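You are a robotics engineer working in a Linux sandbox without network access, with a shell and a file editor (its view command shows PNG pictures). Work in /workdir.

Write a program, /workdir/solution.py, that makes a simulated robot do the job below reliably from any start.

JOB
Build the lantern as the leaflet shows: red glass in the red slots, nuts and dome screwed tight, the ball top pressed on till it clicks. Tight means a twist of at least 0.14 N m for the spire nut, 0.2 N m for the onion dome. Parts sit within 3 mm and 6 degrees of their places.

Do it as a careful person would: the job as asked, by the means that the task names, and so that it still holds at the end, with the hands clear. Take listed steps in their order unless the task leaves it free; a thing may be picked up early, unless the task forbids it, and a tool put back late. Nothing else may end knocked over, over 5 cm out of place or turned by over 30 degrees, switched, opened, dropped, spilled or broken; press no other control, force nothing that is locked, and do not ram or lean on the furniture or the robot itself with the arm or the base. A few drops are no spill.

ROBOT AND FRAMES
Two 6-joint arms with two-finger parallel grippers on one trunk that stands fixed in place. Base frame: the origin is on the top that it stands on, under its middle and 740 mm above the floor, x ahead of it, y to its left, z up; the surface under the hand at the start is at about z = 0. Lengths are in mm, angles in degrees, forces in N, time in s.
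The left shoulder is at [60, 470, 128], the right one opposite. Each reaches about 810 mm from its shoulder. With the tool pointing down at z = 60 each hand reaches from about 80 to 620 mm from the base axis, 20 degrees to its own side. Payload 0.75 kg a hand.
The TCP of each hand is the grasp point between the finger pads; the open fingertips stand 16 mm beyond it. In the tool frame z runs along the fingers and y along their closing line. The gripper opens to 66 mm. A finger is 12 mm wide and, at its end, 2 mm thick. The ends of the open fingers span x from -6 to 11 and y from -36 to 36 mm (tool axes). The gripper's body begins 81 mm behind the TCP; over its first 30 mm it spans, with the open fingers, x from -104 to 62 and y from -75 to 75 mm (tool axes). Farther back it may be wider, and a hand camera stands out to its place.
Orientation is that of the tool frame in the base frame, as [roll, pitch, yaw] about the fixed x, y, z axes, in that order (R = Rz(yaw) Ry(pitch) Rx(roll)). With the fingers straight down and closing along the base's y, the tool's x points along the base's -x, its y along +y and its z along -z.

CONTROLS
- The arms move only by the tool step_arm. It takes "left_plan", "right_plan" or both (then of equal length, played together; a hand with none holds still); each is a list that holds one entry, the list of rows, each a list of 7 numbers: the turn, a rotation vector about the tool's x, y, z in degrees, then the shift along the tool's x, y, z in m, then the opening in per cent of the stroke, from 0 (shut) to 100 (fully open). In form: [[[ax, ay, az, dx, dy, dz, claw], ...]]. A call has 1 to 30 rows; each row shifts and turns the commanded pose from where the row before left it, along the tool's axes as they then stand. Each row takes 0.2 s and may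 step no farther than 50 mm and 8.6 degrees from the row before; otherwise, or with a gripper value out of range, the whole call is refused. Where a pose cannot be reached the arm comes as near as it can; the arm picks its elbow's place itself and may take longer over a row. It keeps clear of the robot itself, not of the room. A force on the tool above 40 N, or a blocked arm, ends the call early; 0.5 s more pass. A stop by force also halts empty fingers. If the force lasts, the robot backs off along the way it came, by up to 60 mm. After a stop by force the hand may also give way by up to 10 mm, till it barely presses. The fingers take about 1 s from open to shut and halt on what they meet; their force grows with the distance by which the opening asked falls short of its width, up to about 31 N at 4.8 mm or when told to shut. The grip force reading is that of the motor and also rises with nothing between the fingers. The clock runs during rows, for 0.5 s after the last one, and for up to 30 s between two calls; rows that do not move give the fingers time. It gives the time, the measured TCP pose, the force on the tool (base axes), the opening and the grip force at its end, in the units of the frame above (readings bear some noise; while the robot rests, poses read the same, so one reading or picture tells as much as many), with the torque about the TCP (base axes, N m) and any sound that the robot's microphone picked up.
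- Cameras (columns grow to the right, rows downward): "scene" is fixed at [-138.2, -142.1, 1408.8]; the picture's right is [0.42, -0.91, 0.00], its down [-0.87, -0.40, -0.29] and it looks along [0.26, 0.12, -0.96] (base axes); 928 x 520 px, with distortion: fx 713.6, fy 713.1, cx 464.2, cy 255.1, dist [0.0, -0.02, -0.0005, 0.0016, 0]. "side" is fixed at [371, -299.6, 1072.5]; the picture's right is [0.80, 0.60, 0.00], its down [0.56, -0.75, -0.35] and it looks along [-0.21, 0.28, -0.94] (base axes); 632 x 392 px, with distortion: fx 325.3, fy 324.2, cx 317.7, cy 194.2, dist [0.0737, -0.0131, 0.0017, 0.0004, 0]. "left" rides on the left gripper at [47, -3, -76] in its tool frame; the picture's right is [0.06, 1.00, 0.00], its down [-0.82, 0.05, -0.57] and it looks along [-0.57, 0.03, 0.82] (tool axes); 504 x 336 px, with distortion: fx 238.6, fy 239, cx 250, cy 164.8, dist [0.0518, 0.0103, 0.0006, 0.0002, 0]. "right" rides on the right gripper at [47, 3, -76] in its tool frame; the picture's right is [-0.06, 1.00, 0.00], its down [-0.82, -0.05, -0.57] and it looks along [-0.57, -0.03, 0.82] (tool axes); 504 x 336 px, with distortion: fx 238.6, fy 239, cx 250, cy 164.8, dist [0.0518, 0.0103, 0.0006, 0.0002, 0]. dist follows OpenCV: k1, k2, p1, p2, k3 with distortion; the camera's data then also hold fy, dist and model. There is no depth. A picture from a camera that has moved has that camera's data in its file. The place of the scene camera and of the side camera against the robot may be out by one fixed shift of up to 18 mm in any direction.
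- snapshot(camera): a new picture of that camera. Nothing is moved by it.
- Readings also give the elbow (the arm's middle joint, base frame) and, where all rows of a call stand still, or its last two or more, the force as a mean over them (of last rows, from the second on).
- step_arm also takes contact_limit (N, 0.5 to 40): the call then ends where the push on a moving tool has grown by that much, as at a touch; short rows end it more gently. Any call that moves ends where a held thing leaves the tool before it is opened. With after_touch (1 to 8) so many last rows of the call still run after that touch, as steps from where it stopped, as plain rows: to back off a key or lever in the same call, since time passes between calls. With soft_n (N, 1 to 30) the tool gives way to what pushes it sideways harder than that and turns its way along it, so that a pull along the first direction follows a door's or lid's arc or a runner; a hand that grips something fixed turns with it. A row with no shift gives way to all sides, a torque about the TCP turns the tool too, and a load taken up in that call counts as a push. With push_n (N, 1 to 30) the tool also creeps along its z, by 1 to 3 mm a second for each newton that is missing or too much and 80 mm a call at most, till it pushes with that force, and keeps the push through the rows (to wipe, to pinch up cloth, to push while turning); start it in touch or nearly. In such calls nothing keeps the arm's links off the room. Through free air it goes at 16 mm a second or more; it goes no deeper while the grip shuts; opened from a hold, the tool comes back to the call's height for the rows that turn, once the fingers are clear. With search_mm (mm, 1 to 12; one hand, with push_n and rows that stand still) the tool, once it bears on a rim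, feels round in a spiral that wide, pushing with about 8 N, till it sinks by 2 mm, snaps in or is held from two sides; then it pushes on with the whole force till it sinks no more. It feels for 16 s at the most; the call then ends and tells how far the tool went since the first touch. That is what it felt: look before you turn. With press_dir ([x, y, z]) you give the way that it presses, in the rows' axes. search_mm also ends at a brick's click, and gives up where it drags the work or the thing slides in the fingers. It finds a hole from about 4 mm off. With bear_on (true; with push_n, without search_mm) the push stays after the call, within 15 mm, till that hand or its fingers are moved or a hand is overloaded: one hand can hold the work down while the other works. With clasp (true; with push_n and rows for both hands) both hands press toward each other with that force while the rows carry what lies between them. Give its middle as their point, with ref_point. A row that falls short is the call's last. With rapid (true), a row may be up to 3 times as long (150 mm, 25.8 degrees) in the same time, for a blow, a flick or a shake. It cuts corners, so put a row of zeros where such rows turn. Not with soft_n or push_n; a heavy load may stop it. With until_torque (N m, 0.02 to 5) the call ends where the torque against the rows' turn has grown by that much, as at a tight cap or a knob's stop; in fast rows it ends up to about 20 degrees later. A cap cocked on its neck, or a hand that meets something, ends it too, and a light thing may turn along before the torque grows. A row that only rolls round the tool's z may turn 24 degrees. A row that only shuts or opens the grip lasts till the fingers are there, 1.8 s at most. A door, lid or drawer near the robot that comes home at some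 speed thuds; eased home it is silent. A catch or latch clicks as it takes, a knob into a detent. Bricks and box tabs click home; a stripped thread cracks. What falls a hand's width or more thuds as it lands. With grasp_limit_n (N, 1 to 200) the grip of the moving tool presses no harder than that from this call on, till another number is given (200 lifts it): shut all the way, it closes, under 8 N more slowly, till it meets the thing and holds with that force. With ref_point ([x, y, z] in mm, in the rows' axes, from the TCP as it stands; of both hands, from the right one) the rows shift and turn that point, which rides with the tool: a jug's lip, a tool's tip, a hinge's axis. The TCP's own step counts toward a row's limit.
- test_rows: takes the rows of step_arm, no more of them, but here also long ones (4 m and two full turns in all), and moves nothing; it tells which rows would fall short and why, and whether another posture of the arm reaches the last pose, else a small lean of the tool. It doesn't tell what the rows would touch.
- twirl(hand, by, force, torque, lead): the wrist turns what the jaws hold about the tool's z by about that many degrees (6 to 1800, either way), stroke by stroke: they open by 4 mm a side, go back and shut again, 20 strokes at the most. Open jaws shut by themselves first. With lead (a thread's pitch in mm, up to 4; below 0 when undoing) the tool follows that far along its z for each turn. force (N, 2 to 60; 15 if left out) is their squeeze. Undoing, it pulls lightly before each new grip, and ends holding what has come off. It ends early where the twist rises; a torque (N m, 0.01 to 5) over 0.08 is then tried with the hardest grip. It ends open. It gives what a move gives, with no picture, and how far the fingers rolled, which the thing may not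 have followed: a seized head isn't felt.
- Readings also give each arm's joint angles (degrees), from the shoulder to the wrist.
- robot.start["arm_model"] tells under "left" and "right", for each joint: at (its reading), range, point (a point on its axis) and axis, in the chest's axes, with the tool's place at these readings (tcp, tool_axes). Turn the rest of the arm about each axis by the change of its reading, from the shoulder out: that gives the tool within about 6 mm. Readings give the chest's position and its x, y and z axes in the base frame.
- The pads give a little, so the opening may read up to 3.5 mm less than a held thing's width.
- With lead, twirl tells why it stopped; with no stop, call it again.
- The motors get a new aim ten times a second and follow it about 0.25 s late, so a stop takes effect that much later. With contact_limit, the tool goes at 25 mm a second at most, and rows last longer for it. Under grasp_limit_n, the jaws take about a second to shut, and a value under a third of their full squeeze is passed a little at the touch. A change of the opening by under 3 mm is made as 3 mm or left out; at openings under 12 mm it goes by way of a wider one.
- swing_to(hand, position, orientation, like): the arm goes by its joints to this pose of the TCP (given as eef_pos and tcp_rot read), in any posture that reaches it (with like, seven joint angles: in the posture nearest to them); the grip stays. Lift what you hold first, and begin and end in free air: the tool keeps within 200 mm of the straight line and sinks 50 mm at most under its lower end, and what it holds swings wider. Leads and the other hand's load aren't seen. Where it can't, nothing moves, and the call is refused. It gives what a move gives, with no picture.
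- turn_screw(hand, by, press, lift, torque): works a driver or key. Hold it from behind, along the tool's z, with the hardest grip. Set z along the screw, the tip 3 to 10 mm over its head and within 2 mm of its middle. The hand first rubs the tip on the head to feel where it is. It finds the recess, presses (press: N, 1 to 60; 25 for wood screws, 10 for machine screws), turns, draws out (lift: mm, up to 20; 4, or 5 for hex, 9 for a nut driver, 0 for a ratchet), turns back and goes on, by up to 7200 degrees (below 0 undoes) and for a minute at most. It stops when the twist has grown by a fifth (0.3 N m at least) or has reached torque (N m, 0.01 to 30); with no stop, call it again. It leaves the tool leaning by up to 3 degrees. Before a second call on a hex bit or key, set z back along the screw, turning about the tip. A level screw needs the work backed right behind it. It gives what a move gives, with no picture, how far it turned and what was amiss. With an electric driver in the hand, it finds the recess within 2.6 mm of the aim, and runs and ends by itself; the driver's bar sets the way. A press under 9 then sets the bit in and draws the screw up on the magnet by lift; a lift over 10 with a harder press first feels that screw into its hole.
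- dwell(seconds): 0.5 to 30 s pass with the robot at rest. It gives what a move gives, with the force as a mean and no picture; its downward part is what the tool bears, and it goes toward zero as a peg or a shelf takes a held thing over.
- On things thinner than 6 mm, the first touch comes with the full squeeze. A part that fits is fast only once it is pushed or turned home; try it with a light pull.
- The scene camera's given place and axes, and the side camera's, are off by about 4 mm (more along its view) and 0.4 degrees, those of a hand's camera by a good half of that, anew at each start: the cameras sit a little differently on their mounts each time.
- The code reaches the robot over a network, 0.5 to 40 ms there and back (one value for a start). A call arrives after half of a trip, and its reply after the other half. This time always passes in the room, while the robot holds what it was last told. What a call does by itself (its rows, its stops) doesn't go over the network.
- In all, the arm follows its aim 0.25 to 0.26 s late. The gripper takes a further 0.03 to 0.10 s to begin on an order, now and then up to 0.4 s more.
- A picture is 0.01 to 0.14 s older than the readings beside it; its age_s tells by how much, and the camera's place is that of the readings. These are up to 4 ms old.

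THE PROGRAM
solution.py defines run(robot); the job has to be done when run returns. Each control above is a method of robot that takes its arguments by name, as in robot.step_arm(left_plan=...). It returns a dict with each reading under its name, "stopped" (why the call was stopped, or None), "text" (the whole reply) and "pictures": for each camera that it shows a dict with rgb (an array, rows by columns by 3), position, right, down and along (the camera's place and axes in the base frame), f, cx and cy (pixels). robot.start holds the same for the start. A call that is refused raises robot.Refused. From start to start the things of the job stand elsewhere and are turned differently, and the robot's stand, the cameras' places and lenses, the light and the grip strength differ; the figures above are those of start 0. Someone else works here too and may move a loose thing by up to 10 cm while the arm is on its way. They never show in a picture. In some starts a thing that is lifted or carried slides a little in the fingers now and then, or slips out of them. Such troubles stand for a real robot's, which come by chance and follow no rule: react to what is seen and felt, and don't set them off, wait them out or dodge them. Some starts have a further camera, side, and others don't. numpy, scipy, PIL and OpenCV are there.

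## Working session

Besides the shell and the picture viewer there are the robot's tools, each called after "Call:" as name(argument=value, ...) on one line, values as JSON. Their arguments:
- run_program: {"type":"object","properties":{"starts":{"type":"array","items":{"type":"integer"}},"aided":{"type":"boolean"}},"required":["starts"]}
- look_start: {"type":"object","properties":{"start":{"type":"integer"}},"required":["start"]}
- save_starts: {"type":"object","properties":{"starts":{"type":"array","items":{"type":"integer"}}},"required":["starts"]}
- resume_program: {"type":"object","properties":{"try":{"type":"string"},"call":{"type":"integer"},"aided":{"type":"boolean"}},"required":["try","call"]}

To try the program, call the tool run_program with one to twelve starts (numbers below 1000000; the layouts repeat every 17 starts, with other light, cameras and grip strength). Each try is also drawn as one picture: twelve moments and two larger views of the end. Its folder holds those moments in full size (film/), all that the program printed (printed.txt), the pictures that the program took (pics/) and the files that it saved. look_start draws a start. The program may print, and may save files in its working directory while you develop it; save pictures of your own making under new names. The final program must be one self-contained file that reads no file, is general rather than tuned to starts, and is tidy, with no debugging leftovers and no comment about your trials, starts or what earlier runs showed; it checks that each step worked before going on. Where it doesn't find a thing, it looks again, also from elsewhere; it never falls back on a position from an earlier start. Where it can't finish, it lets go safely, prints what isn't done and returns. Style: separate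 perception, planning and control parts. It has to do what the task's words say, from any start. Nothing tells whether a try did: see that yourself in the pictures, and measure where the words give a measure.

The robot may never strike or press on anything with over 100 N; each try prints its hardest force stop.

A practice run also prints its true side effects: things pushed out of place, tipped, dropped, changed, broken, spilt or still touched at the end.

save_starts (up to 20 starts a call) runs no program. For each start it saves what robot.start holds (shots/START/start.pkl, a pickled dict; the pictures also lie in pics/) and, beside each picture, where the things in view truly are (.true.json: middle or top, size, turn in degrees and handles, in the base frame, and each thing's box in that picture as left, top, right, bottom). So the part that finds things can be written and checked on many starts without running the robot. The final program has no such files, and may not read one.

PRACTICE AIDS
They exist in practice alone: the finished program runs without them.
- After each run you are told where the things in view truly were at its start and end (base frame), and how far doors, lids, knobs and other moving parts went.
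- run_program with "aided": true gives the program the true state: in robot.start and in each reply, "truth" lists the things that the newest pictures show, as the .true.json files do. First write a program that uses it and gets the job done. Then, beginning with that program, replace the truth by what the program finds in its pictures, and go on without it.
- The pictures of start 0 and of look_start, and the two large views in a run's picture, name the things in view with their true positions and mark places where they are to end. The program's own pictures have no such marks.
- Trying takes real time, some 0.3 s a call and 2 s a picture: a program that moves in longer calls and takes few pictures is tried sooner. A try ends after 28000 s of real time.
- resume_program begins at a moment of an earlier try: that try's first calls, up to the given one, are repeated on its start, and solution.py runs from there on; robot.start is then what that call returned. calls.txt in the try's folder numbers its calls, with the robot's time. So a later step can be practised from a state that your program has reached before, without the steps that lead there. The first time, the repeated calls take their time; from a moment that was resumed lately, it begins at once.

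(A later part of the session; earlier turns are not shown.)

```bash
cd /workdir; cat src/i_handling.py src/j_fastening.py; for f in x3 xc x4 x5 x6 trace state build; do echo "#### $f"; cat dev/$f.py; done
```

```text
# ======================================================================================
# Skills: handling
# ======================================================================================

class Missing(Failure):
    """A part is not where it was believed to be."""


class Handler:
    """Takes parts and fits them, checking each stage."""

    def __init__(self, lookout):
        self.lookout, self.world = lookout, lookout.world

    def arm_of(self, hand):
        return next(arm for arm in self.lookout.arms if arm.hand is hand)

    def observe_host(self, view, host):
        """Measures the rack or the lantern that a part stands on or is to go on."""
        for root in [thing for thing in lineage(host) if thing.parent is None]:
            T = self.world.pose(root)
            self.lookout.observe(view, root, level_spread(T, 0.2, 0.1, 0, 0), level_spread(T, 3, 3, 0, 0))
            for thing in self.world.present([root]):
                if thing.kind in (ROOF, DOME) and root in lineage(thing):
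                    self.lookout.observe(view, thing, level_spread(np.eye(4), 0.1, 0.05, 0, 0))

    def observe_loose(self, view, part):
        """Measures a part that is about to be taken."""
        self.observe_host(view, part.parent)
        T = self.world.pose(part)
        spreads = [level_spread(T, 0.7, 1.0, 0.1, 0.3)] + ([] if part.parent else [level_spread(T, 5, 12, 0.1, 0.3)])
        if not self.lookout.observe(view, part, *spreads):
            raise Missing(f"the {part.kind.name} is not where it was")

    def grip_spread(self, part, sigmas):
        """The covariance of a held part that may shift and turn about the grip, with sigmas in the tool's axes."""
        about = pose((0, 0, part.kind.grip_height), part.rest[:3, :3].T)
        return adjoint(about) @ np.diag(np.square(sigmas)) @ adjoint(about).T

    def attach(self, part, hand):
        """Notes a part as held: the fingers have centred it and lined it up."""
        T = self.world.relative(part, hand)
        grip_point = carry(T, (0, 0, part.kind.grip_height))
        z = unit(T[:3, 2] * (1, 0, 1))
        y = np.array([0, np.sign(T[1, 1]), 0]) if part.kind is PANEL else unit(np.cross(z, T[:3, 0]))
        T = pose(grip_point * (1, 0, 1), np.array([np.cross(y, z), y, z]).T) @ pose((0, 0, -part.kind.grip_height))
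        self.world.put(part, hand, T, np.zeros(6))
        self.world.loosen(part, self.grip_spread(part, (0.7, 0.3, 0.7, 0.4, 1.0, 1.0 if part.kind is ROOF else 0.3)))

    def check_width(self, arm, part):
        if not max(part.kind.width - 4, 0.3) < arm.hand.width < part.kind.width + 2:
            raise Missing(f"the {part.kind.name} is not in the {arm.side} hand")

    def take(self, part, move):
        arm, kind = self.lookout.use(self.arm_of(move.hand)), part.kind
        way = part.place.way(self.world) if part.place else [-35 * DOWN]
        pad = carry(inverse(move.grip), (0, 0, kind.grip_height))
        arm.travel(lifted(self.world.pose(part) @ move.grip, HOVER), kind.opening)
        self.observe_loose(arm.view(), part)
        arm.settle(self.world.pose(part) @ move.grip, pad, (18, 8))
        self.observe_loose(arm.view(), part)
        arm.settle(self.world.pose(part) @ move.grip, pad, (4, 0.5), (1.0, 1.2, 2.0))
        width = arm.grip(0)
        trace("gripped", kind.name, width, arm.reply[arm.side + "_grip_force"])
        self.check_width(arm, part)
        self.attach(part, arm.hand)
        arm.shift(way)
        trace("lifted", arm.hand.width, self.world.pose(part)[:3, 3])
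        self.check_width(arm, part)
        return arm

    def check_held(self, arm, part, host):
        """Measures how a part sits in the fingers, and the host that it is to go on."""
        self.check_width(arm, part)
        view = arm.view()
        self.observe_host(view, host)
        twist = 1.0 if part.kind is ROOF else 0.05
        seen = self.lookout.observe(view, part, self.grip_spread(part, (0.4, 0.05, 0.7, 0.1, 1.2, twist / 2)),
                                    self.grip_spread(part, (2.5, 0.1, 4.0, 0.3, 6.0, 3 * twist)))
        trace("held", seen, arm.hand.width, self.world.x[part.index], "spread", self.world.spread(part, host))
        return seen

    def tool_for(self, arm, part, move, shift=(0, 0, 0)):
        """The tool pose that puts a held part on its seat, and the part's foot in the tool frame."""
        held = self.world.relative(part, arm.hand)
        return pose(shift) @ self.world.pose(move.place.host) @ move.seat @ inverse(held), held[:3, 3]

    def height_over(self, part, move):
        return (self.world.pose(part) - self.world.pose(move.place.host) @ move.seat)[2, 3]

    def align(self, arm, part, move, shift=(0, 0, 0)):
        """Holds a part just over the height where it starts to enter its place."""
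        entry = move.place.entry
        arm.settle(*self.tool_for(arm, part, move, shift), [entry + 12])
        self.check_held(arm, part, move.place.host)
        arm.settle(*self.tool_for(arm, part, move, shift), (entry + 8.5, entry + 5.5, entry + 3),
                   (0.6, 2.5, 0.4 if part.kind is ROOF else 1.5))

    def sink(self, arm, part, move, height, shift=(0, 0, 0), speed=20.0):
        """Commands a held part down to a height over its seat and tells which it has reached."""
        T, foot = self.tool_for(arm, part, move, shift)
        arm.lower(lifted(T, height), foot, speed)
        trace("sink", height, "reached", self.height_over(part, move), arm.error(lifted(T, height), foot), arm.reply[arm.side + "_force"])
        return self.height_over(part, move)

    def bring(self, arm, part, move):
        """Carries a held part to its place and stops over it."""
        way = move.place.way(self.world)
        arm.travel(self.tool_for(arm, part, move, way[-1])[0], still=0)
        if len(way) > 1:
            arm.settle(*self.tool_for(arm, part, move, way[1]), (8, 4))
            self.check_held(arm, part, move.place.host)
            arm.settle(*self.tool_for(arm, part, move, way[1]), [2])

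    def enter(self, arm, part, move):
        """Lowers a held part till its place guides it; where it comes down on a rim, it is lifted and aimed anew."""
        entry, stop = move.place.entry, move.place.stop
        inside = max(entry - 4, 0.55 * entry + 0.45 * stop)
        for k in range(9):
            shift = polar(0 if k < 2 else 0.6 + 0.15 * k, 137.5 * k)
            self.align(arm, part, move, shift)
            if any(self.sink(arm, part, move, entry - depth, shift) < inside for depth in (6, 10)):
                return
            arm.rise(14)
        raise Failure(f"the {part.kind.name} doesn't go into its place")

    def slide_home(self, arm, part, move):
        heights = np.arange(move.place.entry - 30, 5, -30)
        if len(heights):
            arm.settle(*self.tool_for(arm, part, move), heights)
        return self.sink(arm, part, move, move.place.stop - 4)

    def let_go(self, arm, part, move):
        arm.release(part.kind)
        self.settled(part, move)
        arm.rise(HOVER)

    def settled(self, part, move):
        rest = move.place.rest
        if is_upright(rest):
            rest = planar(*rest[:2, 3], heading(move.seat[:, 0]), rest[2, 3])
        self.world.put(part, move.place.host, rest, (1, 1, 1.5, 0.7, 0.7, 0.5) if move.place.host else level_spread(rest, 2.5, 3))
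        part.place = move.place

    def check_placed(self, arm, part):
        view = arm.view()
        self.observe_host(view, part.parent) if part.kind not in (ROOF, DOME) else None
        seen = self.lookout.observe(view, part)
        trace("placed", part.kind.name, seen, self.world.x[part.index])
        return seen

    def put(self, arm, part, move):
        self.bring(arm, part, move)
        if move.place.host:
            self.enter(arm, part, move)
            self.slide_home(arm, part, move)
        else:
            self.align(arm, part, move)
            self.sink(arm, part, move, -2)
        self.let_go(arm, part, move)
        self.check_placed(arm, part)

# ======================================================================================
# Skills: fastening
# ======================================================================================

STROKE = 165.0


class Fastener:
    """Screws and presses parts home that sit at the start of their threads or pegs."""

    def __init__(self, handler):
        self.handler, self.lookout, self.world = handler, handler.lookout, handler.world

    def measure(self, arm, part):
        """The height of a part over its seat."""
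        view = arm.view()
        self.handler.observe_host(view, part.parent)
        if not self.lookout.observe(view, part, np.diag([0.1, 0.1, 1.5, 0.1, 0.1, 0]) ** 2):
            raise Missing(f"the {part.kind.name} is not on the lantern")
        return (self.world.pose(part) - part.place.pose(self.world))[2, 3]

    def regrip(self, arm, part, roll, aside):
        """Lets go, turns the wrist back and takes the part anew, with its axis this far off the tool's."""
        arm.release(part.kind)
        arm.roll(roll)
        height = self.measure(arm, part)
        x, y, z = self.world.pose(part)[:3, 3]
        T = planar(x, y, heading(-arm.tool[:, 0]), z) @ grip_pose(part.kind, 0, 0) @ pose((-aside, 0, 0))
        arm.settle(T, np.array([0, 0, 10.0]), [0.5], (1.0, 2.0, 3.0))
        arm.grip(0)
        self.handler.check_width(arm, part)
        trace("regrip", height, self.world.relative(part, arm.hand)[:3, 3])
        return height

    def run_down(self, arm, step):
        """One stroke; tells whether it ended at a rising twist."""
        for angle in np.arange(STROKE, arm.hand.q[5] + 5, -step)[::-1]:
            arm.roll(angle)
            trace("run", angle, arm.twist, arm.hand.width)
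            if arm.twist > 0.12:
                return True
        return False

    def tighten(self, arm, aside):
        """Turns on till the pads slip; tells the twist at which they do."""
        twists = []
        arm.relax()
        arm.play(arm.led([arm.goal]))
        for _ in range(8):
            arm.play([arm.command @ pose((aside, 0, 0)) @ turn(2, 8) @ pose((-aside, 0, 0))])
            twists.append(arm.twist)
        trace("tighten", np.array(twists), arm.hand.width)
        return np.mean(twists[-4:])

    def screw(self, arm, part, move):
        self.run_down(arm, 46)
        self.world.put(part, move.place.host, move.place.rest, (0.5, 0.5, 1.5, 0.3, 0.3, 0))
        part.place, self.world.x[part.index[2]] = move.place, move.place.stop
        for _ in range(14):
            self.regrip(arm, part, -STROKE, 0.3)
            if self.run_down(arm, 46):
                self.regrip(arm, part, 0.0, 2.8)
                if self.tighten(arm, 2.8) > 0.14:
                    break
        arm.release(part.kind)
        arm.rise(HOVER)
        trace("screwed", self.measure(arm, part))
#### x3


def setup(robot):
    L=Lookout(robot); W=L.world
    base=W.add(BASE); leaflet=W.add(LEAFLET); crack=W.add(COLUMN_RACK); prack=W.add(PANEL_RACK)
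    cols=[W.add(COLUMN) for k in range(6)]; pans=[W.add(PANEL) for k in range(6)]
    for k in range(6):
        W.put(cols[k],crack,rack_place(k),[1,1,.2,.5,.5,0]); W.put(pans[k],prack,rack_place(k,60),[1,.5,.3,2.5,.3,1])
    rest=[W.add(k) for k in (ROOF,SOCKET,CANDLE,DOME,BALL,NUT,NUT,NUT)]
    views=L.scan()
    trace(L.find_base(base,views), W.pose(base)[:2,3])
    L.find_surroundings(leaflet,views)
    cal=[]
    for a in L.arms[::-1]: cal+=L.calibrate(a,base); trace(a.side,W.x[a.hand.index],W.x[a.hand.camera.index])
    L.resolve_sixth_turn(base,cal[::3])
    L.find_surroundings(leaflet,views+cal)
    W.far_wall,W.right_wall=table_edges(W,views); trace('walls',W.far_wall,W.right_wall)
    reds=red_slots(W,cal,base)
    pickle.dump((W.x,W.P,base.rest),open('w.pkl','wb'))
    L.find([crack,prack]+rest,L.discover([crack,prack]+rest,views+cal))
    redp=[pans.index(p) for p in red_panels(W,views+cal,pans)]
    for t in W.things: trace(t.kind.name,t.lost,W.pose(t)[:3,3],heading(W.pose(t)[:,0]),W.pose(t)[2,2])
    save_state(L,'found',reds=reds,redp=redp)
    return L,dict(reds=reds,redp=redp)
def run(robot):
    L,ex=setup(robot); W=L.world; H=Handler(L)
    of=lambda k:[t for t in W.things if t.kind is k]
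    base=of(BASE)[0]
    def attempt(part,*a):
        for k in range(2):
            try: return H.slide_on(part,*a)
            except Missing as e:
                trace(e); p=W.pose(part)[:3,3]; part.lost=True; L.find([part],[p])
    attempt(of(SOCKET)[0],base,planar(0,0,0,PLATE_TOP),6); save_state(L,'socket',**ex)
    attempt(of(CANDLE)[0],base,planar(0,0,0,PLATE_TOP+6),22); save_state(L,'candle',**ex)
    sh=W.hands['left'].kinematics.shoulder
    order=sorted(range(6),key=lambda k:-np.linalg.norm((W.pose(base)@rod_place(k))[:2,3]-sh[:2]))
    cols=sorted(of(COLUMN),key=lambda c:W.pose(c)[1,3])
    for k,c in zip(order,cols):
        attempt(c,base,rod_place(k,PLATE_TOP),(SHORT_ROD if k%2 else LONG_ROD)-PLATE_TOP); save_state(L,f'column{k}',**ex)
#### xc


import glob
def resume(robot,name):
    for f in sorted(glob.glob(f'/workdir/runs/*/state_{name}.pkl'))[::-1]:
        d=pickle.load(open(f,'rb'))
        if all(np.linalg.norm(c[:3,3]-robot.start[s+'_eef_pos'])<30 for (c,_,_),s in zip(d['arms'],('left','right'))): print('resume',f); return load_state(robot,f)
def slot(base,k): return Place(base,slot_place(k),SLOT_TOP-PLATE_TOP,polar(12,60*k+30))
def fetch(H,part,goal,stations):
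    W=H.world
    for k in range(4):
        try:
            move=plan_route(W,part,goal,stations())
            if move.hand is None: raise Failure('no plan')
            trace('move',part.kind.name,move.hand.side,move.cost,'tilt',-np.arcsin(move.grip[2,0])/RAD,'direct',move.place is goal,(W.pose(move.place.host)@move.seat)[:3,3])
            arm=H.take(part,move)
            if move.place is goal: return arm,move
            H.put(arm,part,move)
        except Missing as e:
            trace(e); H.arm_of(move.hand).rise(40); p=W.pose(part)[:3,3]; part.lost=True; H.lookout.find([part],[p])
def tr(name,near=None):
    ts=[t for t in _T.get('truth',[]) if name in t['name']]
    key='centre' if ts and 'centre' in ts[0] else 'middle'
    ts.sort(key=lambda t:-t[key][2])
    return (ts[0][key],ts[0].get('yaw')) if ts else None
#### x4


import glob
def resume(robot,name):
    for f in sorted(glob.glob(f'/workdir/runs/*/state_{name}.pkl'))[::-1]:
        d=pickle.load(open(f,'rb'))
        if all(np.linalg.norm(c[:3,3]-robot.start[s+'_eef_pos'])<30 for (c,_,_),s in zip(d['arms'],('left','right'))): print('resume',f); return load_state(robot,f)
def slot(base,k): return Place(base,slot_place(k),SLOT_TOP-PLATE_TOP,polar(12,60*k+30))
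def fetch(H,part,goal,stations):
    W=H.world
    for k in range(4):
        try:
            move=plan_route(W,part,goal,stations())
            if move.hand is None: raise Failure('no plan')
            trace('move',part.kind.name,move.hand.side,move.cost,'tilt',-np.arcsin(move.grip[2,0])/RAD,'direct',move.place is goal,(W.pose(move.place.host)@move.seat)[:3,3])
            arm=H.take(part,move)
            if move.place is goal: return arm,move
            H.put(arm,part,move)
        except Missing as e:
            trace(e); H.arm_of(move.hand).rise(40); p=W.pose(part)[:3,3]; part.lost=True; H.lookout.find([part],[p])
def run(robot):
    L,ex=resume(robot,'column?'); W=L.world; H=Handler(L)
    of=lambda k:[t for t in W.things if t.kind is k]
    base=of(BASE)[0]; pans=of(PANEL); sh=W.hands['left'].kinematics.shoulder
    for p in pans: p.place=Place(p.parent,p.rest,10)
    for red in (True,False):
        slots=sorted([k for k in range(6) if (k in ex['reds'])==red],key=lambda k:-np.linalg.norm((W.pose(base)@slot_place(k))[:2,3]-sh[:2]))
        ps=sorted([p for i,p in enumerate(pans) if (i in ex['redp'])==red],key=lambda p:W.pose(p)[1,3])
        for i,(k,p) in enumerate(zip(slots,ps)):
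            arm,move=fetch(H,p,slot(base,k),lambda:[slot(base,j) for j in slots[i+1:]]); H.put(arm,p,move)
    save_state(L,'panels',**ex)
    roof=of(ROOF)[0]; goal=Place(base,planar(0,0,0,COLUMN_TOP),LONG_ROD-COLUMN_TOP)
    arm,move=fetch(H,roof,goal,lambda:free_spots(W,roof,goal)); H.put(arm,roof,move)
    save_state(L,'roof',**ex)
#### x5


import glob
def resume(robot,name):
    for f in sorted(glob.glob(f'/workdir/runs/*/state_{name}.pkl'))[::-1]:
        d=pickle.load(open(f,'rb'))
        if all(np.linalg.norm(c[:3,3]-robot.start[s+'_eef_pos'])<30 for (c,_,_),s in zip(d['arms'],('left','right'))): print('resume',f); return load_state(robot,f)
def slot(base,k): return Place(base,slot_place(k),SLOT_TOP-PLATE_TOP,polar(12,60*k+30))
def fetch(H,part,goal,stations):
    W=H.world
    for k in range(4):
        try:
            move=plan_route(W,part,goal,stations())
            if move.hand is None: raise Failure('no plan')
            trace('move',part.kind.name,move.hand.side,move.cost,'tilt',-np.arcsin(move.grip[2,0])/RAD,'direct',move.place is goal,(W.pose(move.place.host)@move.seat)[:3,3])
            arm=H.take(part,move)
            if move.place is goal: return arm,move
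            H.put(arm,part,move)
        except Missing as e:
            trace(e); H.arm_of(move.hand).rise(40); p=W.pose(part)[:3,3]; part.lost=True; H.lookout.find([part],[p])
def run(robot):
    L,ex=resume(robot,'panels'); W=L.world; H=Handler(L)
    of=lambda k:[t for t in W.things if t.kind is k]
    base=of(BASE)[0]
    roof=of(ROOF)[0]; goal=Place(base,planar(0,0,0,COLUMN_TOP),LONG_ROD-COLUMN_TOP)
    arm,move=fetch(H,roof,goal,lambda:free_spots(W,roof,goal)); H.put(arm,roof,move)
    save_state(L,'roof',**ex)
    nut=of(NUT)[0]; goal=Place(base,rod_place(0,ROOF_TOP),LONG_ROD-ROOF_TOP)
    arm,move=fetch(H,nut,goal,lambda:free_spots(W,nut,goal)); H.bring(arm,nut,move); H.align(arm,nut,move)
    save_state(L,'aligned',seat=move.seat,**ex)
    for h in (8,5,2): H.sink(arm,nut,move,h)
    arm.view()
    r=arm.note(robot.twirl(hand=arm.side,by=1800,lead=0.8,torque=0.2)); trace(H.height_over(nut,move),arm.hand.width,arm.hand.q)
    arm.view()
#### x6


import glob
def resume(robot,name):
    for f in sorted(glob.glob(f'/workdir/runs/*/state_{name}.pkl'))[::-1]:
        d=pickle.load(open(f,'rb'))
        if all(np.linalg.norm(c[:3,3]-robot.start[s+'_eef_pos'])<30 for (c,_,_),s in zip(d['arms'],('left','right'))): print('resume',f); return load_state(robot,f)
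def slot(base,k): return Place(base,slot_place(k),SLOT_TOP-PLATE_TOP,polar(12,60*k+30))
def fetch(H,part,goal,stations):
    W=H.world
    for k in range(4):
        try:
            move=plan_route(W,part,goal,stations())
            if move.hand is None: raise Failure('no plan')
            trace('move',part.kind.name,move.hand.side,move.cost,'tilt',-np.arcsin(move.grip[2,0])/RAD,'direct',move.place is goal,(W.pose(move.place.host)@move.seat)[:3,3])
            arm=H.take(part,move)
            if move.place is goal: return arm,move
            H.put(arm,part,move)
        except Missing as e:
            trace(e); H.arm_of(move.hand).rise(40); p=W.pose(part)[:3,3]; part.lost=True; H.lookout.find([part],[p])
def tr(name,near=None):
    ts=[t for t in _T.get('truth',[]) if name in t['name']]
    key='centre' if ts and 'centre' in ts[0] else 'middle'
    ts.sort(key=lambda t:-t[key][2])
    return (ts[0][key],ts[0].get('yaw')) if ts else None
def run(robot):
    L,ex=resume(robot,'roof'); W=L.world; H=Handler(L); F=Fastener(H)
    of=lambda k:[t for t in W.things if t.kind is k]; base=of(BASE)[0]; roof=of(ROOF)[0]
    dome=of(DOME)[0]; goal=Place(roof,planar(0,0,0,DRUM_TOP),NECK_TOP-DRUM_TOP,stop=5.5)
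    arm,move=fetch(H,dome,goal,lambda:free_spots(W,dome,goal)); H.bring(arm,dome,move); H.enter(arm,dome,move); H.slide_home(arm,dome,move)
    def st(): trace('D',round(arm.hand.q[5]),arm.twist,arm.tool[:3,3],arm.hand.width)
    for k in range(6):
        hit=False
        for a in np.arange(165,arm.hand.q[5]+5,-23)[::-1]:
            arm.roll(a); st()
            if arm.twist>0.14: hit=True; break
        if k==0:
            W.put(dome,roof,goal.rest,(.5,.5,2,.3,.3,0)); dome.place=goal; W.x[dome.index[2]]=4.5
        if hit: break
        F.regrip(arm,dome,-165,0.3)
    F.regrip(arm,dome,-60,2.0)
    save_state(L,'domeseat',**ex)
    arm.relax(); arm.play(arm.led([arm.goal])); n=0
    for k in range(16):
        arm.play([arm.command@pose((2,0,0))@turn(2,4)@pose((-2,0,0))]); st(); robot.snapshot(camera='scene'); trace(tr('base'),tr('onion'),tr('roof'))
        n+=arm.twist>0.33
        if n>1: break
    arm.release(DOME); arm.rise(45); trace('dome',F.measure(arm,dome))
    save_state(L,'dome',**ex)
    ball=of(BALL)[0]; goal=Place(dome,planar(0,0,0,SHOULDER),SPIKE_TOP-SHOULDER,stop=2)
    arm,move=fetch(H,ball,goal,lambda:free_spots(W,ball,goal)); H.bring(arm,ball,move); H.align(arm,ball,move)
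    save_state(L,'ballover',seat=move.seat,**ex)
    for h in (6,3,0,-3,-6,-9,-12): H.sink(arm,ball,move,h)
    H.let_go(arm,ball,move); H.check_placed(arm,ball); trace(tr('ball'),tr('onion'))
#### trace


# ---- development tracing ----
import pickle, time as _time
np.set_printoptions(linewidth=220,suppress=True,precision=2)
_T={'t':0,'n':0,'pic':0,'robot':None,'log':[]}
def _fmt(a):
    if isinstance(a,(float,np.floating)): return f'{a:.2f}'
    return str(a).replace('np.float64','').replace('np.float32','')
def trace(*a): print(f"[{_T['n']} {_T['t']:.0f}s]",*map(_fmt,a),flush=True)
def _draw(world,view,items,name):
    pic=view.picture; s=2
    im=cv2.resize((255*(pic.rgb[...,::-1]/255)**.8).astype(np.uint8),None,fx=s,fy=s,interpolation=cv2.INTER_CUBIC)
    for sh,T,others,col in items:
        for p in Outline(pic,sh,T,others).pixels: cv2.circle(im,tuple(((p+.5)*s*16-8).astype(int)),10,col,-1,cv2.LINE_AA,4)
    cv2.imwrite(name,im,[cv2.IMWRITE_JPEG_QUALITY,85])
def trace_fit(world,view,thing,fit,which=()):
    E=world.relative(thing,view.hand.camera,view); n=getattr(view,'n',0)
    if fit is None: trace('fit',n,thing.kind.name,None)
    else: trace('fit',n,thing.kind.name,'match',fit.match,'n',fit.count,'cost',fit.cost,'d',to_twist(inverse(E)@fit.T),*(['LOOSE'] if which and not which[0] else []))
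    o=world.in_view(view,[thing])
    _draw(world,view,[(thing.kind.shape,E,o,(255,0,255))]+([(thing.kind.shape,fit.T,o,(0,255,0))] if fit else []),f"f{n:04d}_{thing.kind.name.replace(' ','_')}.jpg")
_init=Lookout.__init__
def _init2(self,robot): _init(self,robot); _T['L']=self
Lookout.__init__=_init2
_travel=Arm.travel
def _travel2(self,T,*a,**k):
    try: return _travel(self,T,*a,**k)
    except Failure as e:
        save_state(_T['L'],f"noway{_T['n']}",T=T,side=self.side); raise
Arm.travel=_travel2
_view=Arm.view
def _view2(self):
    v=_view(self); v.n=_T['n']; return v
Arm.view=_view2
class _Spy:
    def __init__(s,r): s._r=r; s.start=r.start; s.Refused=r.Refused
    def __getattr__(s,name):
        f=getattr(s._r,name)
        def g(**k):
            o=f(**k); _T['n']+=1; _T['t']=o.get('t',_T['t']); _T['last']=o
            if name!='snapshot': _T['log'].append((_T['n'],name,k,{a:b for a,b in o.items() if a not in('pictures','truth')}))
            if 'truth' in o: _T['truth']=o['truth']
            odd=[l for l in o['text'].split('\n') if l.split(':')[0] not in _KEYS and 'mean force' not in l and 'joints allow' not in l and 'stops so far' not in l] if name!='snapshot' else []
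            if odd: trace('REPLY',name,' | '.join(odd))
            return o
        return g
_KEYS={'t','chest position','chest axes'}|{h+'_'+k for h in('left','right') for k in('eef_pos','tcp_rot','force','wrist_torque','gripper_width','grip_force','joint angles','elbow')}
_run=run
def run(robot):
    t0=_time.time()
    try: _run(_Spy(robot))
    except Exception:
        import traceback; print(''.join(traceback.format_exc().splitlines(True)[-12:]))
    finally:
        if 'L' in _T: save_state(_T['L'],'end')
        pickle.dump(_T['log'],open('log.pkl','wb')); trace('real',_time.time()-t0,'cpu',_time.process_time())
#### state


def save_state(L,name,**extra):
    W=L.world; nodes=[None]+list(W.hands.values())+W.things
    d=dict(x=W.x,P=W.P,things=[(t.kind.name,nodes.index(t.parent),t.rest,t.lost) for t in W.things],places=[t.place and (t.place.rest,t.place.entry,t.place.aside,t.place.stop) for t in W.things],walls=(W.far_wall,W.right_wall),
           qs=[(h.q,h.width) for h in W.hands.values()],cams=[h.camera.rest for h in W.hands.values()],kin=[h.kinematics.__dict__ for h in W.hands.values()],arms=[(a.command,a.opening,a.trim) for a in L.arms],extra=extra,n=_T['n'])
    pickle.dump(d,open(f'state_{name}.pkl','wb')); trace('CHECKPOINT',name,'call',_T['n'])
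def load_state(robot,path):
    d=pickle.load(open(path,'rb')); s=int(path.split('start')[1].split('/')[0].split('_')[0])
    L=Lookout.__new__(Lookout); W=L.world=World(pickle.load(open(f'/workdir/shots/{s%17}/start.pkl','rb')))
    kinds={k.name:k for k in globals().values() if isinstance(k,Kind)}
    for t in d['things']: W.add(kinds[t[0]])
    nodes=[None]+list(W.hands.values())+W.things
    for t,(_,p,r,l) in zip(W.things,d['things']): t.parent,t.rest,t.lost=nodes[p],r,l
    for t,p in zip(W.things,d.get('places',[])): t.place=p and Place(t.parent,*p)
    W.x,W.P=d['x'],d['P']; W.far_wall,W.right_wall=d['walls']
    for h,c,k in zip(W.hands.values(),d['cams'],d['kin']):
        h.camera.rest=c; h.kinematics.__dict__.update(k)
        if robot and 'left_eef_pos' in robot.start: h.read(robot.start)
    if not robot:
        for h,(q,w) in zip(W.hands.values(),d.get('qs',[])): h.q,h.width=q,w
    L.arms=[Arm(robot,W,s) for s in('left','right')]
    for a,(c,o,t) in zip(L.arms,d['arms']): a.command,a.opening,a.trim=c,o,t
    if robot and 'left_eef_pos' not in robot.start: L.arms[0].note(robot.dwell(seconds=0.5))
    for a in L.arms: a.relax()
    _T['n']=d['n']; _T['L']=L
    return L,d['extra']
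#### build
import glob,sys
files=sorted(glob.glob('/workdir/src/[a-y]_*.py'))+[sys.argv[1] if len(sys.argv)>1 else '/workdir/src/z_job.py']
for extra in sys.argv[2:]: files.append(extra)
open('/workdir/solution.py','w').write('\n'.join(open(f).read().rstrip('\n')+'\n' for f in files))
```

```bash
cd /workdir; ls runs; ls runs/016_start5 | head -40; tail -40 runs/016_start5/printed.txt | cut -c1-220; python3 - <<'E'
import pickle
L=pickle.load(open('runs/016_start5/log.pkl','rb'))
for n,name,k,o in L[-14:]:
    print(n,name,[x for x in o.keys() if not x.startswith(('left','right','chest'))], o['left_eef_pos'],o['left_force'],o['right_eef_pos'],o['right_force'])
print(L[-6][3]['text'])
E
grep -il "click\|sound\|thud" runs/*/printed.txt runs/*/calls.txt
```

```text
002_start0
003_start0
004_start0
004_start2
004_start4
005_start0
005_start2
006_start0
006_start2
007_start0
007_start2
007_start5
008_start5
009_start5
010_start5
011_start5
012_start5
013_start5
014_start5
015_start5
016_start5
calls.txt
f0515_dome.jpg
f0518_dome.jpg
f0526_base.jpg
f0526_dome.jpg
f0526_roof.jpg
f0541_base.jpg
f0541_dome.jpg
f0541_roof.jpg
f0562_base.jpg
f0562_dome.jpg
f0562_roof.jpg
f0578_base.jpg
f0578_dome.jpg
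f0578_roof.jpg
f0596_base.jpg
f0596_dome.jpg
f0596_roof.jpg
f0598_ball.jpg
f0601_ball.jpg
f0608_ball.jpg
f0608_base.jpg
f0608_dome.jpg
f0608_roof.jpg
f0621_ball.jpg
f0621_base.jpg
f0621_dome.jpg
f0621_roof.jpg
film
film.png
log.pkl
pics
printed.txt
solution.py
state_ballover.pkl
state_dome.pkl
state_domeseat.pkl
state_end.pkl
[596 710s] fit 596 base match 0.62 n 38 cost 2.44 d [ 0.02  0.37  0.17 -0.02  0.01 -0.16]
[596 710s] fit 596 roof match 0.89 n 137 cost 8.15 d [ 0.49  0.21  0.03  0.06  0.01 -0.32]
[596 710s] fit 596 dome match 0.71 n 212 cost 1.30 d [ 0.2   0.16  0.22 -0.03 -0.06  0.  ]
[596 710s] fit 596 dome match 0.72 n 211 cost 0.57 d [ 0.09  0.07  0.17 -0.05 -0.08  0.  ]
[596 710s] dome 3.31
[596 710s] CHECKPOINT dome call 596
[596 710s] move ball right 1.08 tilt 0.00 direct True [253.21 -25.99 182.47]
[598 716s] fit 598 ball match 0.71 n 37 cost 4.53 d [-0.46  1.36  0.54 -0.05 -0.02 -0.02]
[599 717s] settle 18 [ 1.24 -0.98  0.14  0.39  0.02 -0.15] [0. 0. 0. 0. 0. 0.]
[600 718s] settle 8 [ 0.98 -0.75 -0.18 -0.05 -0.06  0.13] [-0.86  0.69 -0.07 -0.12 -0.01  0.09]
[601 718s] fit 601 ball match 0.90 n 61 cost 29.66 d [-0.14 -0.72  2.35 -0.39  0.16 -0.14]
[602 719s] settle 4 [ 0.92 -0.56  0.19  0.17 -0.38  0.27] [-0.86  0.69 -0.07 -0.12 -0.01  0.09]
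[603 720s] settle 0.50 [-0.02 -0.2   0.07 -0.21 -0.27  0.16] [-1.51  1.08 -0.17 -0.17  0.11 -0.07]
[604 721s] gripped ball 18.20 23.10
[605 722s] lifted 18.20 [ 532.19 -279.69   32.14]
[607 728s] settle 19.80 [-1.84 -0.75 -1.53  0.12  0.37  0.04] [0. 0. 0. 0. 0. 0.]
[608 728s] fit 608 base match 0.50 n 18 cost 1.07 d [ 0.06 -0.28  0.11  0.02  0.01  0.05]
[608 728s] fit 608 roof match 0.87 n 89 cost 5.47 d [ 0.16  0.16 -0.21  0.02 -0.04 -0.34]
[608 728s] fit 608 dome match 0.82 n 114 cost 0.97 d [-0.08  0.26  0.03 -0.01 -0.05  0.  ]
[608 728s] fit 608 ball match 0.64 n 48 cost 3.15 d [ 0.2   0.74  1.42  1.41 -0.45 -0.  ]
[608 728s] held True 18.20 [ 0.19  0.71  1.27  1.41 -0.45 -0.  ] spread 0.53
[609 729s] settle 16.30 [-2.75 -1.67  1.02  0.38  0.13  0.29] [0. 0. 0. 0. 0. 0.]
[610 730s] settle 13.30 [-0.47  0.46  2.11  0.51 -0.06  0.19] [ 1.93  1.17 -0.51 -0.12 -0.04 -0.17]
[611 731s] settle 10.80 [ 0.41 -0.32 -0.29  0.2   0.01 -0.02] [ 2.26  0.84 -1.57 -0.27 -0.02 -0.29]
[611 731s] CHECKPOINT ballover call 611
[612 732s] sink 6 reached 6.41 [ 0.66 -0.11  0.41  0.16  0.15 -0.13] [7.3, 17.8, 7.5]
[613 732s] sink 3 reached 6.02 [ 0.45  0.14  3.02  0.3   0.19 -0.14] [7.5, 22.2, 12.6]
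[614 733s] sink 0 reached 2.63 [ 0.38  0.03  2.63  0.47  0.09 -0.15] [10.0, 23.8, 13.0]
[615 734s] sink -3 reached 2.64 [ 0.41  0.19  5.64  0.65 -0.01 -0.16] [9.1, 22.9, 13.2]
[616 734s] sink -6 reached 2.55 [ 0.45  0.23  8.55  1.04 -0.13 -0.17] [8.0, 21.0, 14.6]
[617 735s] sink -9 reached 2.57 [ 0.41  0.15 11.57  1.38 -0.33 -0.18] [7.6, 21.1, 16.7]
[618 736s] sink -12 reached 2.49 [ 0.37  0.22 14.49  1.86 -0.5  -0.19] [7.4, 20.4, 17.8]
[621 738s] fit 621 base match 0.54 n 24 cost 2.54 d [ 0.15 -0.29  0.19  0.02  0.02  0.17]
[621 738s] fit 621 roof match 0.90 n 105 cost 3.48 d [-0.32 -0.15 -0.24  0.01  0.   -0.19]
[621 738s] fit 621 dome match 0.83 n 115 cost 0.66 d [-0.09 -0.21 -0.1  -0.01 -0.02  0.  ]
[621 738s] fit 621 ball match 0.60 n 36 cost 8.65 d [ 1.5   1.85 -2.77 -0.3   0.12 -0.  ]
[621 738s] placed ball True [ 1.4   1.72 -2.58 -0.28  0.11  0.  ]
[621 738s] ([247.0, -27.0, 194.0], -89.0) ([247.0, -27.0, 162.0], -126.0)
[621 738s] CHECKPOINT end call 621
[621 738s] real 249.06 cpu 7.65
606 step_arm ['stopped', 'text', 't'] [290.4, 467.4, 333.5] [1.4, -1.5, -0.1] [250.6, -28.4, 236.1] [2.5, 3.4, 5.8]
607 step_arm ['stopped', 'text', 't'] [290.4, 467.4, 333.5] [0.6, 0.9, 0.4] [250.7, -27.9, 219.9] [11.2, 24.8, 8.8]
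609 step_arm ['stopped', 'text', 't'] [290.4, 467.4, 333.5] [0.0, -0.1, 0.8] [249.5, -29.1, 217.7] [-10.2, -21.6, -11.7]
610 step_arm ['stopped', 'text', 't'] [290.4, 467.4, 333.5] [0.6, 0.9, 0.3] [251.7, -27.0, 215.8] [-6.1, -12.5, -3.8]
611 step_arm ['stopped', 'text', 't'] [290.4, 467.4, 333.5] [-0.4, -0.2, -1.1] [252.6, -27.7, 210.9] [3.1, 7.3, 7.8]
612 step_arm ['stopped', 'text', 't'] [290.4, 467.4, 333.5] [1.1, 0.4, 0.0] [252.9, -27.5, 206.8] [7.3, 17.8, 7.5]
613 step_arm ['stopped', 'text', 't'] [290.4, 467.4, 333.5] [0.1, -0.5, 0.4] [252.7, -27.3, 206.4] [7.5, 22.2, 12.6]
614 step_arm ['stopped', 'text', 't'] [290.4, 467.4, 333.6] [0.4, 0.1, 0.2] [252.6, -27.5, 203.0] [10.0, 23.8, 13.0]
615 step_arm ['stopped', 'text', 't'] [290.4, 467.4, 333.6] [0.4, -0.3, 1.5] [252.6, -27.4, 203.0] [9.1, 22.9, 13.2]
616 step_arm ['stopped', 'text', 't'] [290.4, 467.4, 333.6] [0.3, -0.2, -0.5] [252.6, -27.5, 202.9] [8.0, 21.0, 14.6]
617 step_arm ['stopped', 'text', 't'] [290.4, 467.4, 333.6] [0.3, -0.7, -0.2] [252.5, -27.7, 202.9] [7.6, 21.1, 16.7]
618 step_arm ['stopped', 'text', 't'] [290.4, 467.4, 333.6] [0.3, 0.1, -0.5] [252.4, -27.8, 202.8] [7.4, 20.4, 17.8]
619 step_arm ['stopped', 'text', 't'] [290.4, 467.4, 333.6] [0.6, 0.6, -0.3] [252.1, -28.3, 199.9] [9.1, 22.3, 6.2]
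620 step_arm ['stopped', 'text', 't'] [290.3, 467.4, 333.6] [0.6, 0.2, -0.1] [252.2, -29.7, 243.4] [-10.9, -22.8, -13.7]
t: 733.7
left_eef_pos: [290.4, 467.4, 333.6]
left_tcp_rot: [-178.8, -1.3, -176.8]
left_force: [0.4, -0.3, 1.5]
left_wrist_torque: [-0.05, -0.04, 0.01]
left_gripper_width: 14.9
left_grip_force: 0.2
left_joint angles: [-0.5, -20.1, 0.0, 90.0, 1.4, 111.4, 3.2]
left_elbow: [13.1, 470.1, 430.0]
right_eef_pos: [252.6, -27.4, 203.0]
right_tcp_rot: [-179.4, -2.0, -120.4]
right_force: [9.1, 22.9, 13.2]
right_wrist_torque: [-0.38, 0.09, 0.03]
right_gripper_width: 18.2
right_grip_force: 23.3
right_joint angles: [66.6, 27.7, 0.0, 55.3, -0.3, 99.1, 6.9]
right_elbow: [136.1, -293.9, 366.0]
right joints allow a turn about the tool's z of: [160.0, -180.0]
chest position: [0.0, 0.0, 128.1]
chest axes: [[1.0, 0.0, 0.0001], [0.0, 1.0, 0.0], [-0.0001, 0.0, 1.0]]
```

```bash
cd /workdir; ls shots/5 shots/5/pics; python3 - <<'E'
import json,glob
for f in sorted(glob.glob('shots/5/pics/*.true.json'))[:2]:
    d=json.load(open(f)); print(f)
    for t in (d if isinstance(d,list) else d.get('things',d)): print(' ',t)
E
ls runs/016_start5/pics | tail -8; ls runs/016_start5/film; tail -12 runs/016_start5/calls.txt | cut -c1-250
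```

```text
shots/5:
pics
start.pkl

shots/5/pics:
000_left.json
000_left.png
000_left.true.json
000_right.json
000_right.png
000_right.true.json
000_scene.json
000_scene.png
000_scene.true.json
000_side.json
000_side.png
000_side.true.json
shots/5/pics/000_left.true.json
  {'name': 'lantern base', 'centre': [247.0, -27.0, 63.0], 'size': [172.0, 149.0, 126.0], 'yaw': -89.0, 'tilt': 0, 'foot_top_z': [0.0, 126.0]}
  {'name': 'candle socket', 'centre': [512.0, -415.0, 14.0], 'size': [36.0, 36.0, 28.0], 'yaw': 11.0, 'tilt': 0, 'foot_top_z': [0.0, 28.0]}
  {'name': 'short candle', 'centre': [388.0, -121.0, 29.0], 'size': [22.0, 22.0, 57.0], 'yaw': -100.0, 'tilt': 0, 'foot_top_z': [0.0, 57.0]}
  {'name': 'lantern column', 'centre': [130.0, 351.0, 60.0], 'size': [16.0, 16.0, 96.0], 'yaw': -62.0, 'tilt': 0, 'foot_top_z': [12.0, 108.0]}
  {'name': 'pierced brass panel', 'centre': [373.0, 370.0, 59.0], 'size': [44.0, 2.0, 94.0], 'yaw': -24.0, 'tilt': 2, 'foot_top_z': [12.0, 106.0], 'box': [328, 6, 397, 76]}
  {'name': 'lantern column', 'centre': [153.0, 307.0, 60.0], 'size': [16.0, 16.0, 96.0], 'yaw': -62.0, 'tilt': 0, 'foot_top_z': [12.0, 108.0]}
  {'name': 'red glass panel', 'centre': [388.0, 221.0, 59.0], 'size': [44.0, 2.0, 94.0], 'yaw': -24.0, 'tilt': 2, 'foot_top_z': [12.0, 106.0], 'box': [191, 27, 215, 95]}
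  {'name': 'lantern column', 'centre': [176.0, 263.0, 60.0], 'size': [16.0, 16.0, 96.0], 'yaw': -62.0, 'tilt': 0, 'foot_top_z': [12.0, 108.0]}
  {'name': 'pierced brass panel', 'centre': [378.0, 320.0, 59.0], 'size': [44.0, 2.0, 94.0], 'yaw': -24.0, 'tilt': 2, 'foot_top_z': [12.0, 106.0], 'box': [284, 15, 330, 83]}
  {'name': 'lantern column', 'centre': [199.0, 219.0, 60.0], 'size': [16.0, 16.0, 96.0], 'yaw': -62.0, 'tilt': 0, 'foot_top_z': [12.0, 108.0]}
  {'name': 'red glass panel', 'centre': [394.0, 171.0, 59.0], 'size': [44.0, 2.0, 94.0], 'yaw': -24.0, 'tilt': 2, 'foot_top_z': [12.0, 106.0], 'box': [137, 32, 171, 100]}
  {'name': 'lantern column', 'centre': [223.0, 174.0, 60.0], 'size': [16.0, 16.0, 96.0], 'yaw': -62.0, 'tilt': 0, 'foot_top_z': [12.0, 108.0]}
  {'name': 'pierced brass panel', 'centre': [383.0, 270.0, 59.0], 'size': [44.0, 2.0, 94.0], 'yaw': -24.0, 'tilt': 2, 'foot_top_z': [12.0, 106.0], 'box': [242, 22, 267, 89]}
  {'name': 'lantern column', 'centre': [246.0, 130.0, 60.0], 'size': [16.0, 16.0, 96.0], 'yaw': -62.0, 'tilt': 0, 'foot_top_z': [12.0, 108.0]}
  {'name': 'red glass panel', 'centre': [399.0, 121.0, 59.0], 'size': [44.0, 2.0, 94.0], 'yaw': -24.0, 'tilt': 2, 'foot_top_z': [12.0, 106.0], 'box': [84, 37, 126, 107]}
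  {'name': 'lantern roof', 'centre': [261.0, -277.0, 14.0], 'size': [160.0, 139.0, 28.0], 'yaw': -84.0, 'tilt': 0, 'foot_top_z': [0.0, 28.0]}
shots/5/pics/000_right.true.json
  {'name': 'lantern base', 'centre': [247.0, -27.0, 63.0], 'size': [172.0, 149.0, 126.0], 'yaw': -89.0, 'tilt': 0, 'foot_top_z': [0.0, 126.0], 'box': [251, -11, 396, 32]}
  {'name': 'candle socket', 'centre': [512.0, -415.0, 14.0], 'size': [36.0, 36.0, 28.0], 'yaw': 11.0, 'tilt': 0, 'foot_top_z': [0.0, 28.0]}
  {'name': 'short candle', 'centre': [388.0, -121.0, 29.0], 'size': [22.0, 22.0, 57.0], 'yaw': -100.0, 'tilt': 0, 'foot_top_z': [0.0, 57.0], 'box': [214, 87, 236, 119]}
  {'name': 'lantern column', 'centre': [130.0, 351.0, 60.0], 'size': [16.0, 16.0, 96.0], 'yaw': -62.0, 'tilt': 0, 'foot_top_z': [12.0, 108.0]}
  {'name': 'pierced brass panel', 'centre': [373.0, 370.0, 59.0], 'size': [44.0, 2.0, 94.0], 'yaw': -24.0, 'tilt': 2, 'foot_top_z': [12.0, 106.0]}
  {'name': 'lantern column', 'centre': [153.0, 307.0, 60.0], 'size': [16.0, 16.0, 96.0], 'yaw': -62.0, 'tilt': 0, 'foot_top_z': [12.0, 108.0]}
  {'name': 'red glass panel', 'centre': [388.0, 221.0, 59.0], 'size': [44.0, 2.0, 94.0], 'yaw': -24.0, 'tilt': 2, 'foot_top_z': [12.0, 106.0]}
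  {'name': 'lantern column', 'centre': [176.0, 263.0, 60.0], 'size': [16.0, 16.0, 96.0], 'yaw': -62.0, 'tilt': 0, 'foot_top_z': [12.0, 108.0]}
  {'name': 'pierced brass panel', 'centre': [378.0, 320.0, 59.0], 'size': [44.0, 2.0, 94.0], 'yaw': -24.0, 'tilt': 2, 'foot_top_z': [12.0, 106.0]}
  {'name': 'lantern column', 'centre': [199.0, 219.0, 60.0], 'size': [16.0, 16.0, 96.0], 'yaw': -62.0, 'tilt': 0, 'foot_top_z': [12.0, 108.0]}
  {'name': 'red glass panel', 'centre': [394.0, 171.0, 59.0], 'size': [44.0, 2.0, 94.0], 'yaw': -24.0, 'tilt': 2, 'foot_top_z': [12.0, 106.0], 'box': [489, 67, 526, 131]}
  {'name': 'lantern column', 'centre': [223.0, 174.0, 60.0], 'size': [16.0, 16.0, 96.0], 'yaw': -62.0, 'tilt': 0, 'foot_top_z': [12.0, 108.0]}
  {'name': 'pierced brass panel', 'centre': [383.0, 270.0, 59.0], 'size': [44.0, 2.0, 94.0], 'yaw': -24.0, 'tilt': 2, 'foot_top_z': [12.0, 106.0]}
  {'name': 'lantern column', 'centre': [246.0, 130.0, 60.0], 'size': [16.0, 16.0, 96.0], 'yaw': -62.0, 'tilt': 0, 'foot_top_z': [12.0, 108.0]}
  {'name': 'red glass panel', 'centre': [399.0, 121.0, 59.0], 'size': [44.0, 2.0, 94.0], 'yaw': -24.0, 'tilt': 2, 'foot_top_z': [12.0, 106.0], 'box': [423, 76, 526, 137]}
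  {'name': 'lantern roof', 'centre': [261.0, -277.0, 14.0], 'size': [160.0, 139.0, 28.0], 'yaw': -84.0, 'tilt': 0, 'foot_top_z': [0.0, 28.0], 'box': [-33, -22, 123, 55]}
650_right.json
650_right.png
653_right.json
653_right.png
660_right.json
660_right.png
673_right.json
673_right.png
00_635s.png
01_669s.png
02_669s.png
03_704s.png
04_704s.png
05_705s.png
06_705s.png
07_706s.png
08_707s.png
09_707s.png
10_707s.png
11_738s.png
610 729.9 s step_arm
611 730.6 s step_arm
612 731.5 s step_arm
613 732.3 s step_arm
614 733.0 s step_arm
615 733.7 s step_arm
616 734.4 s step_arm
617 735.1 s step_arm
618 735.9 s step_arm
619 737.0 s step_arm
620 738.3 s step_arm
621 738.3 s snapshot
```

View /workdir/runs/016_start5/f0621_ball.jpg

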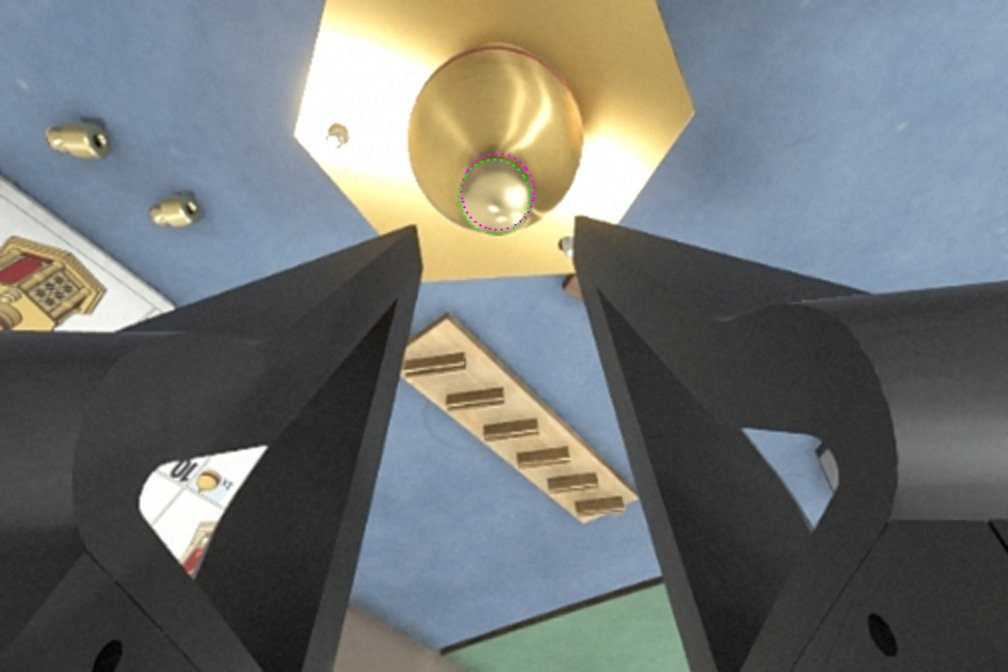

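```bash
cd /workdir; python3 - <<'E'
import json,glob
seen={}
for f in sorted(glob.glob('shots/*/pics/*.true.json')):
    d=json.load(open(f))
    for t in d: seen.setdefault(t['name'],[]).append(t)
for k,v in seen.items(): print(k,len(v),{tuple(t['size']) for t in v},{tuple(t['foot_top_z']) for t in v}, {x for t in v for x in t})
E
ls pics | head -30; ls start0/pics
```

```text
000_left.json
000_left.png
000_right.json
000_right.png
000_scene.json
000_scene.png
000_side.json
000_side.pngTraceback (most recent call last):
  File "<stdin>", line 5, in <module>
TypeError: string indices must be integers, not 'str'
```

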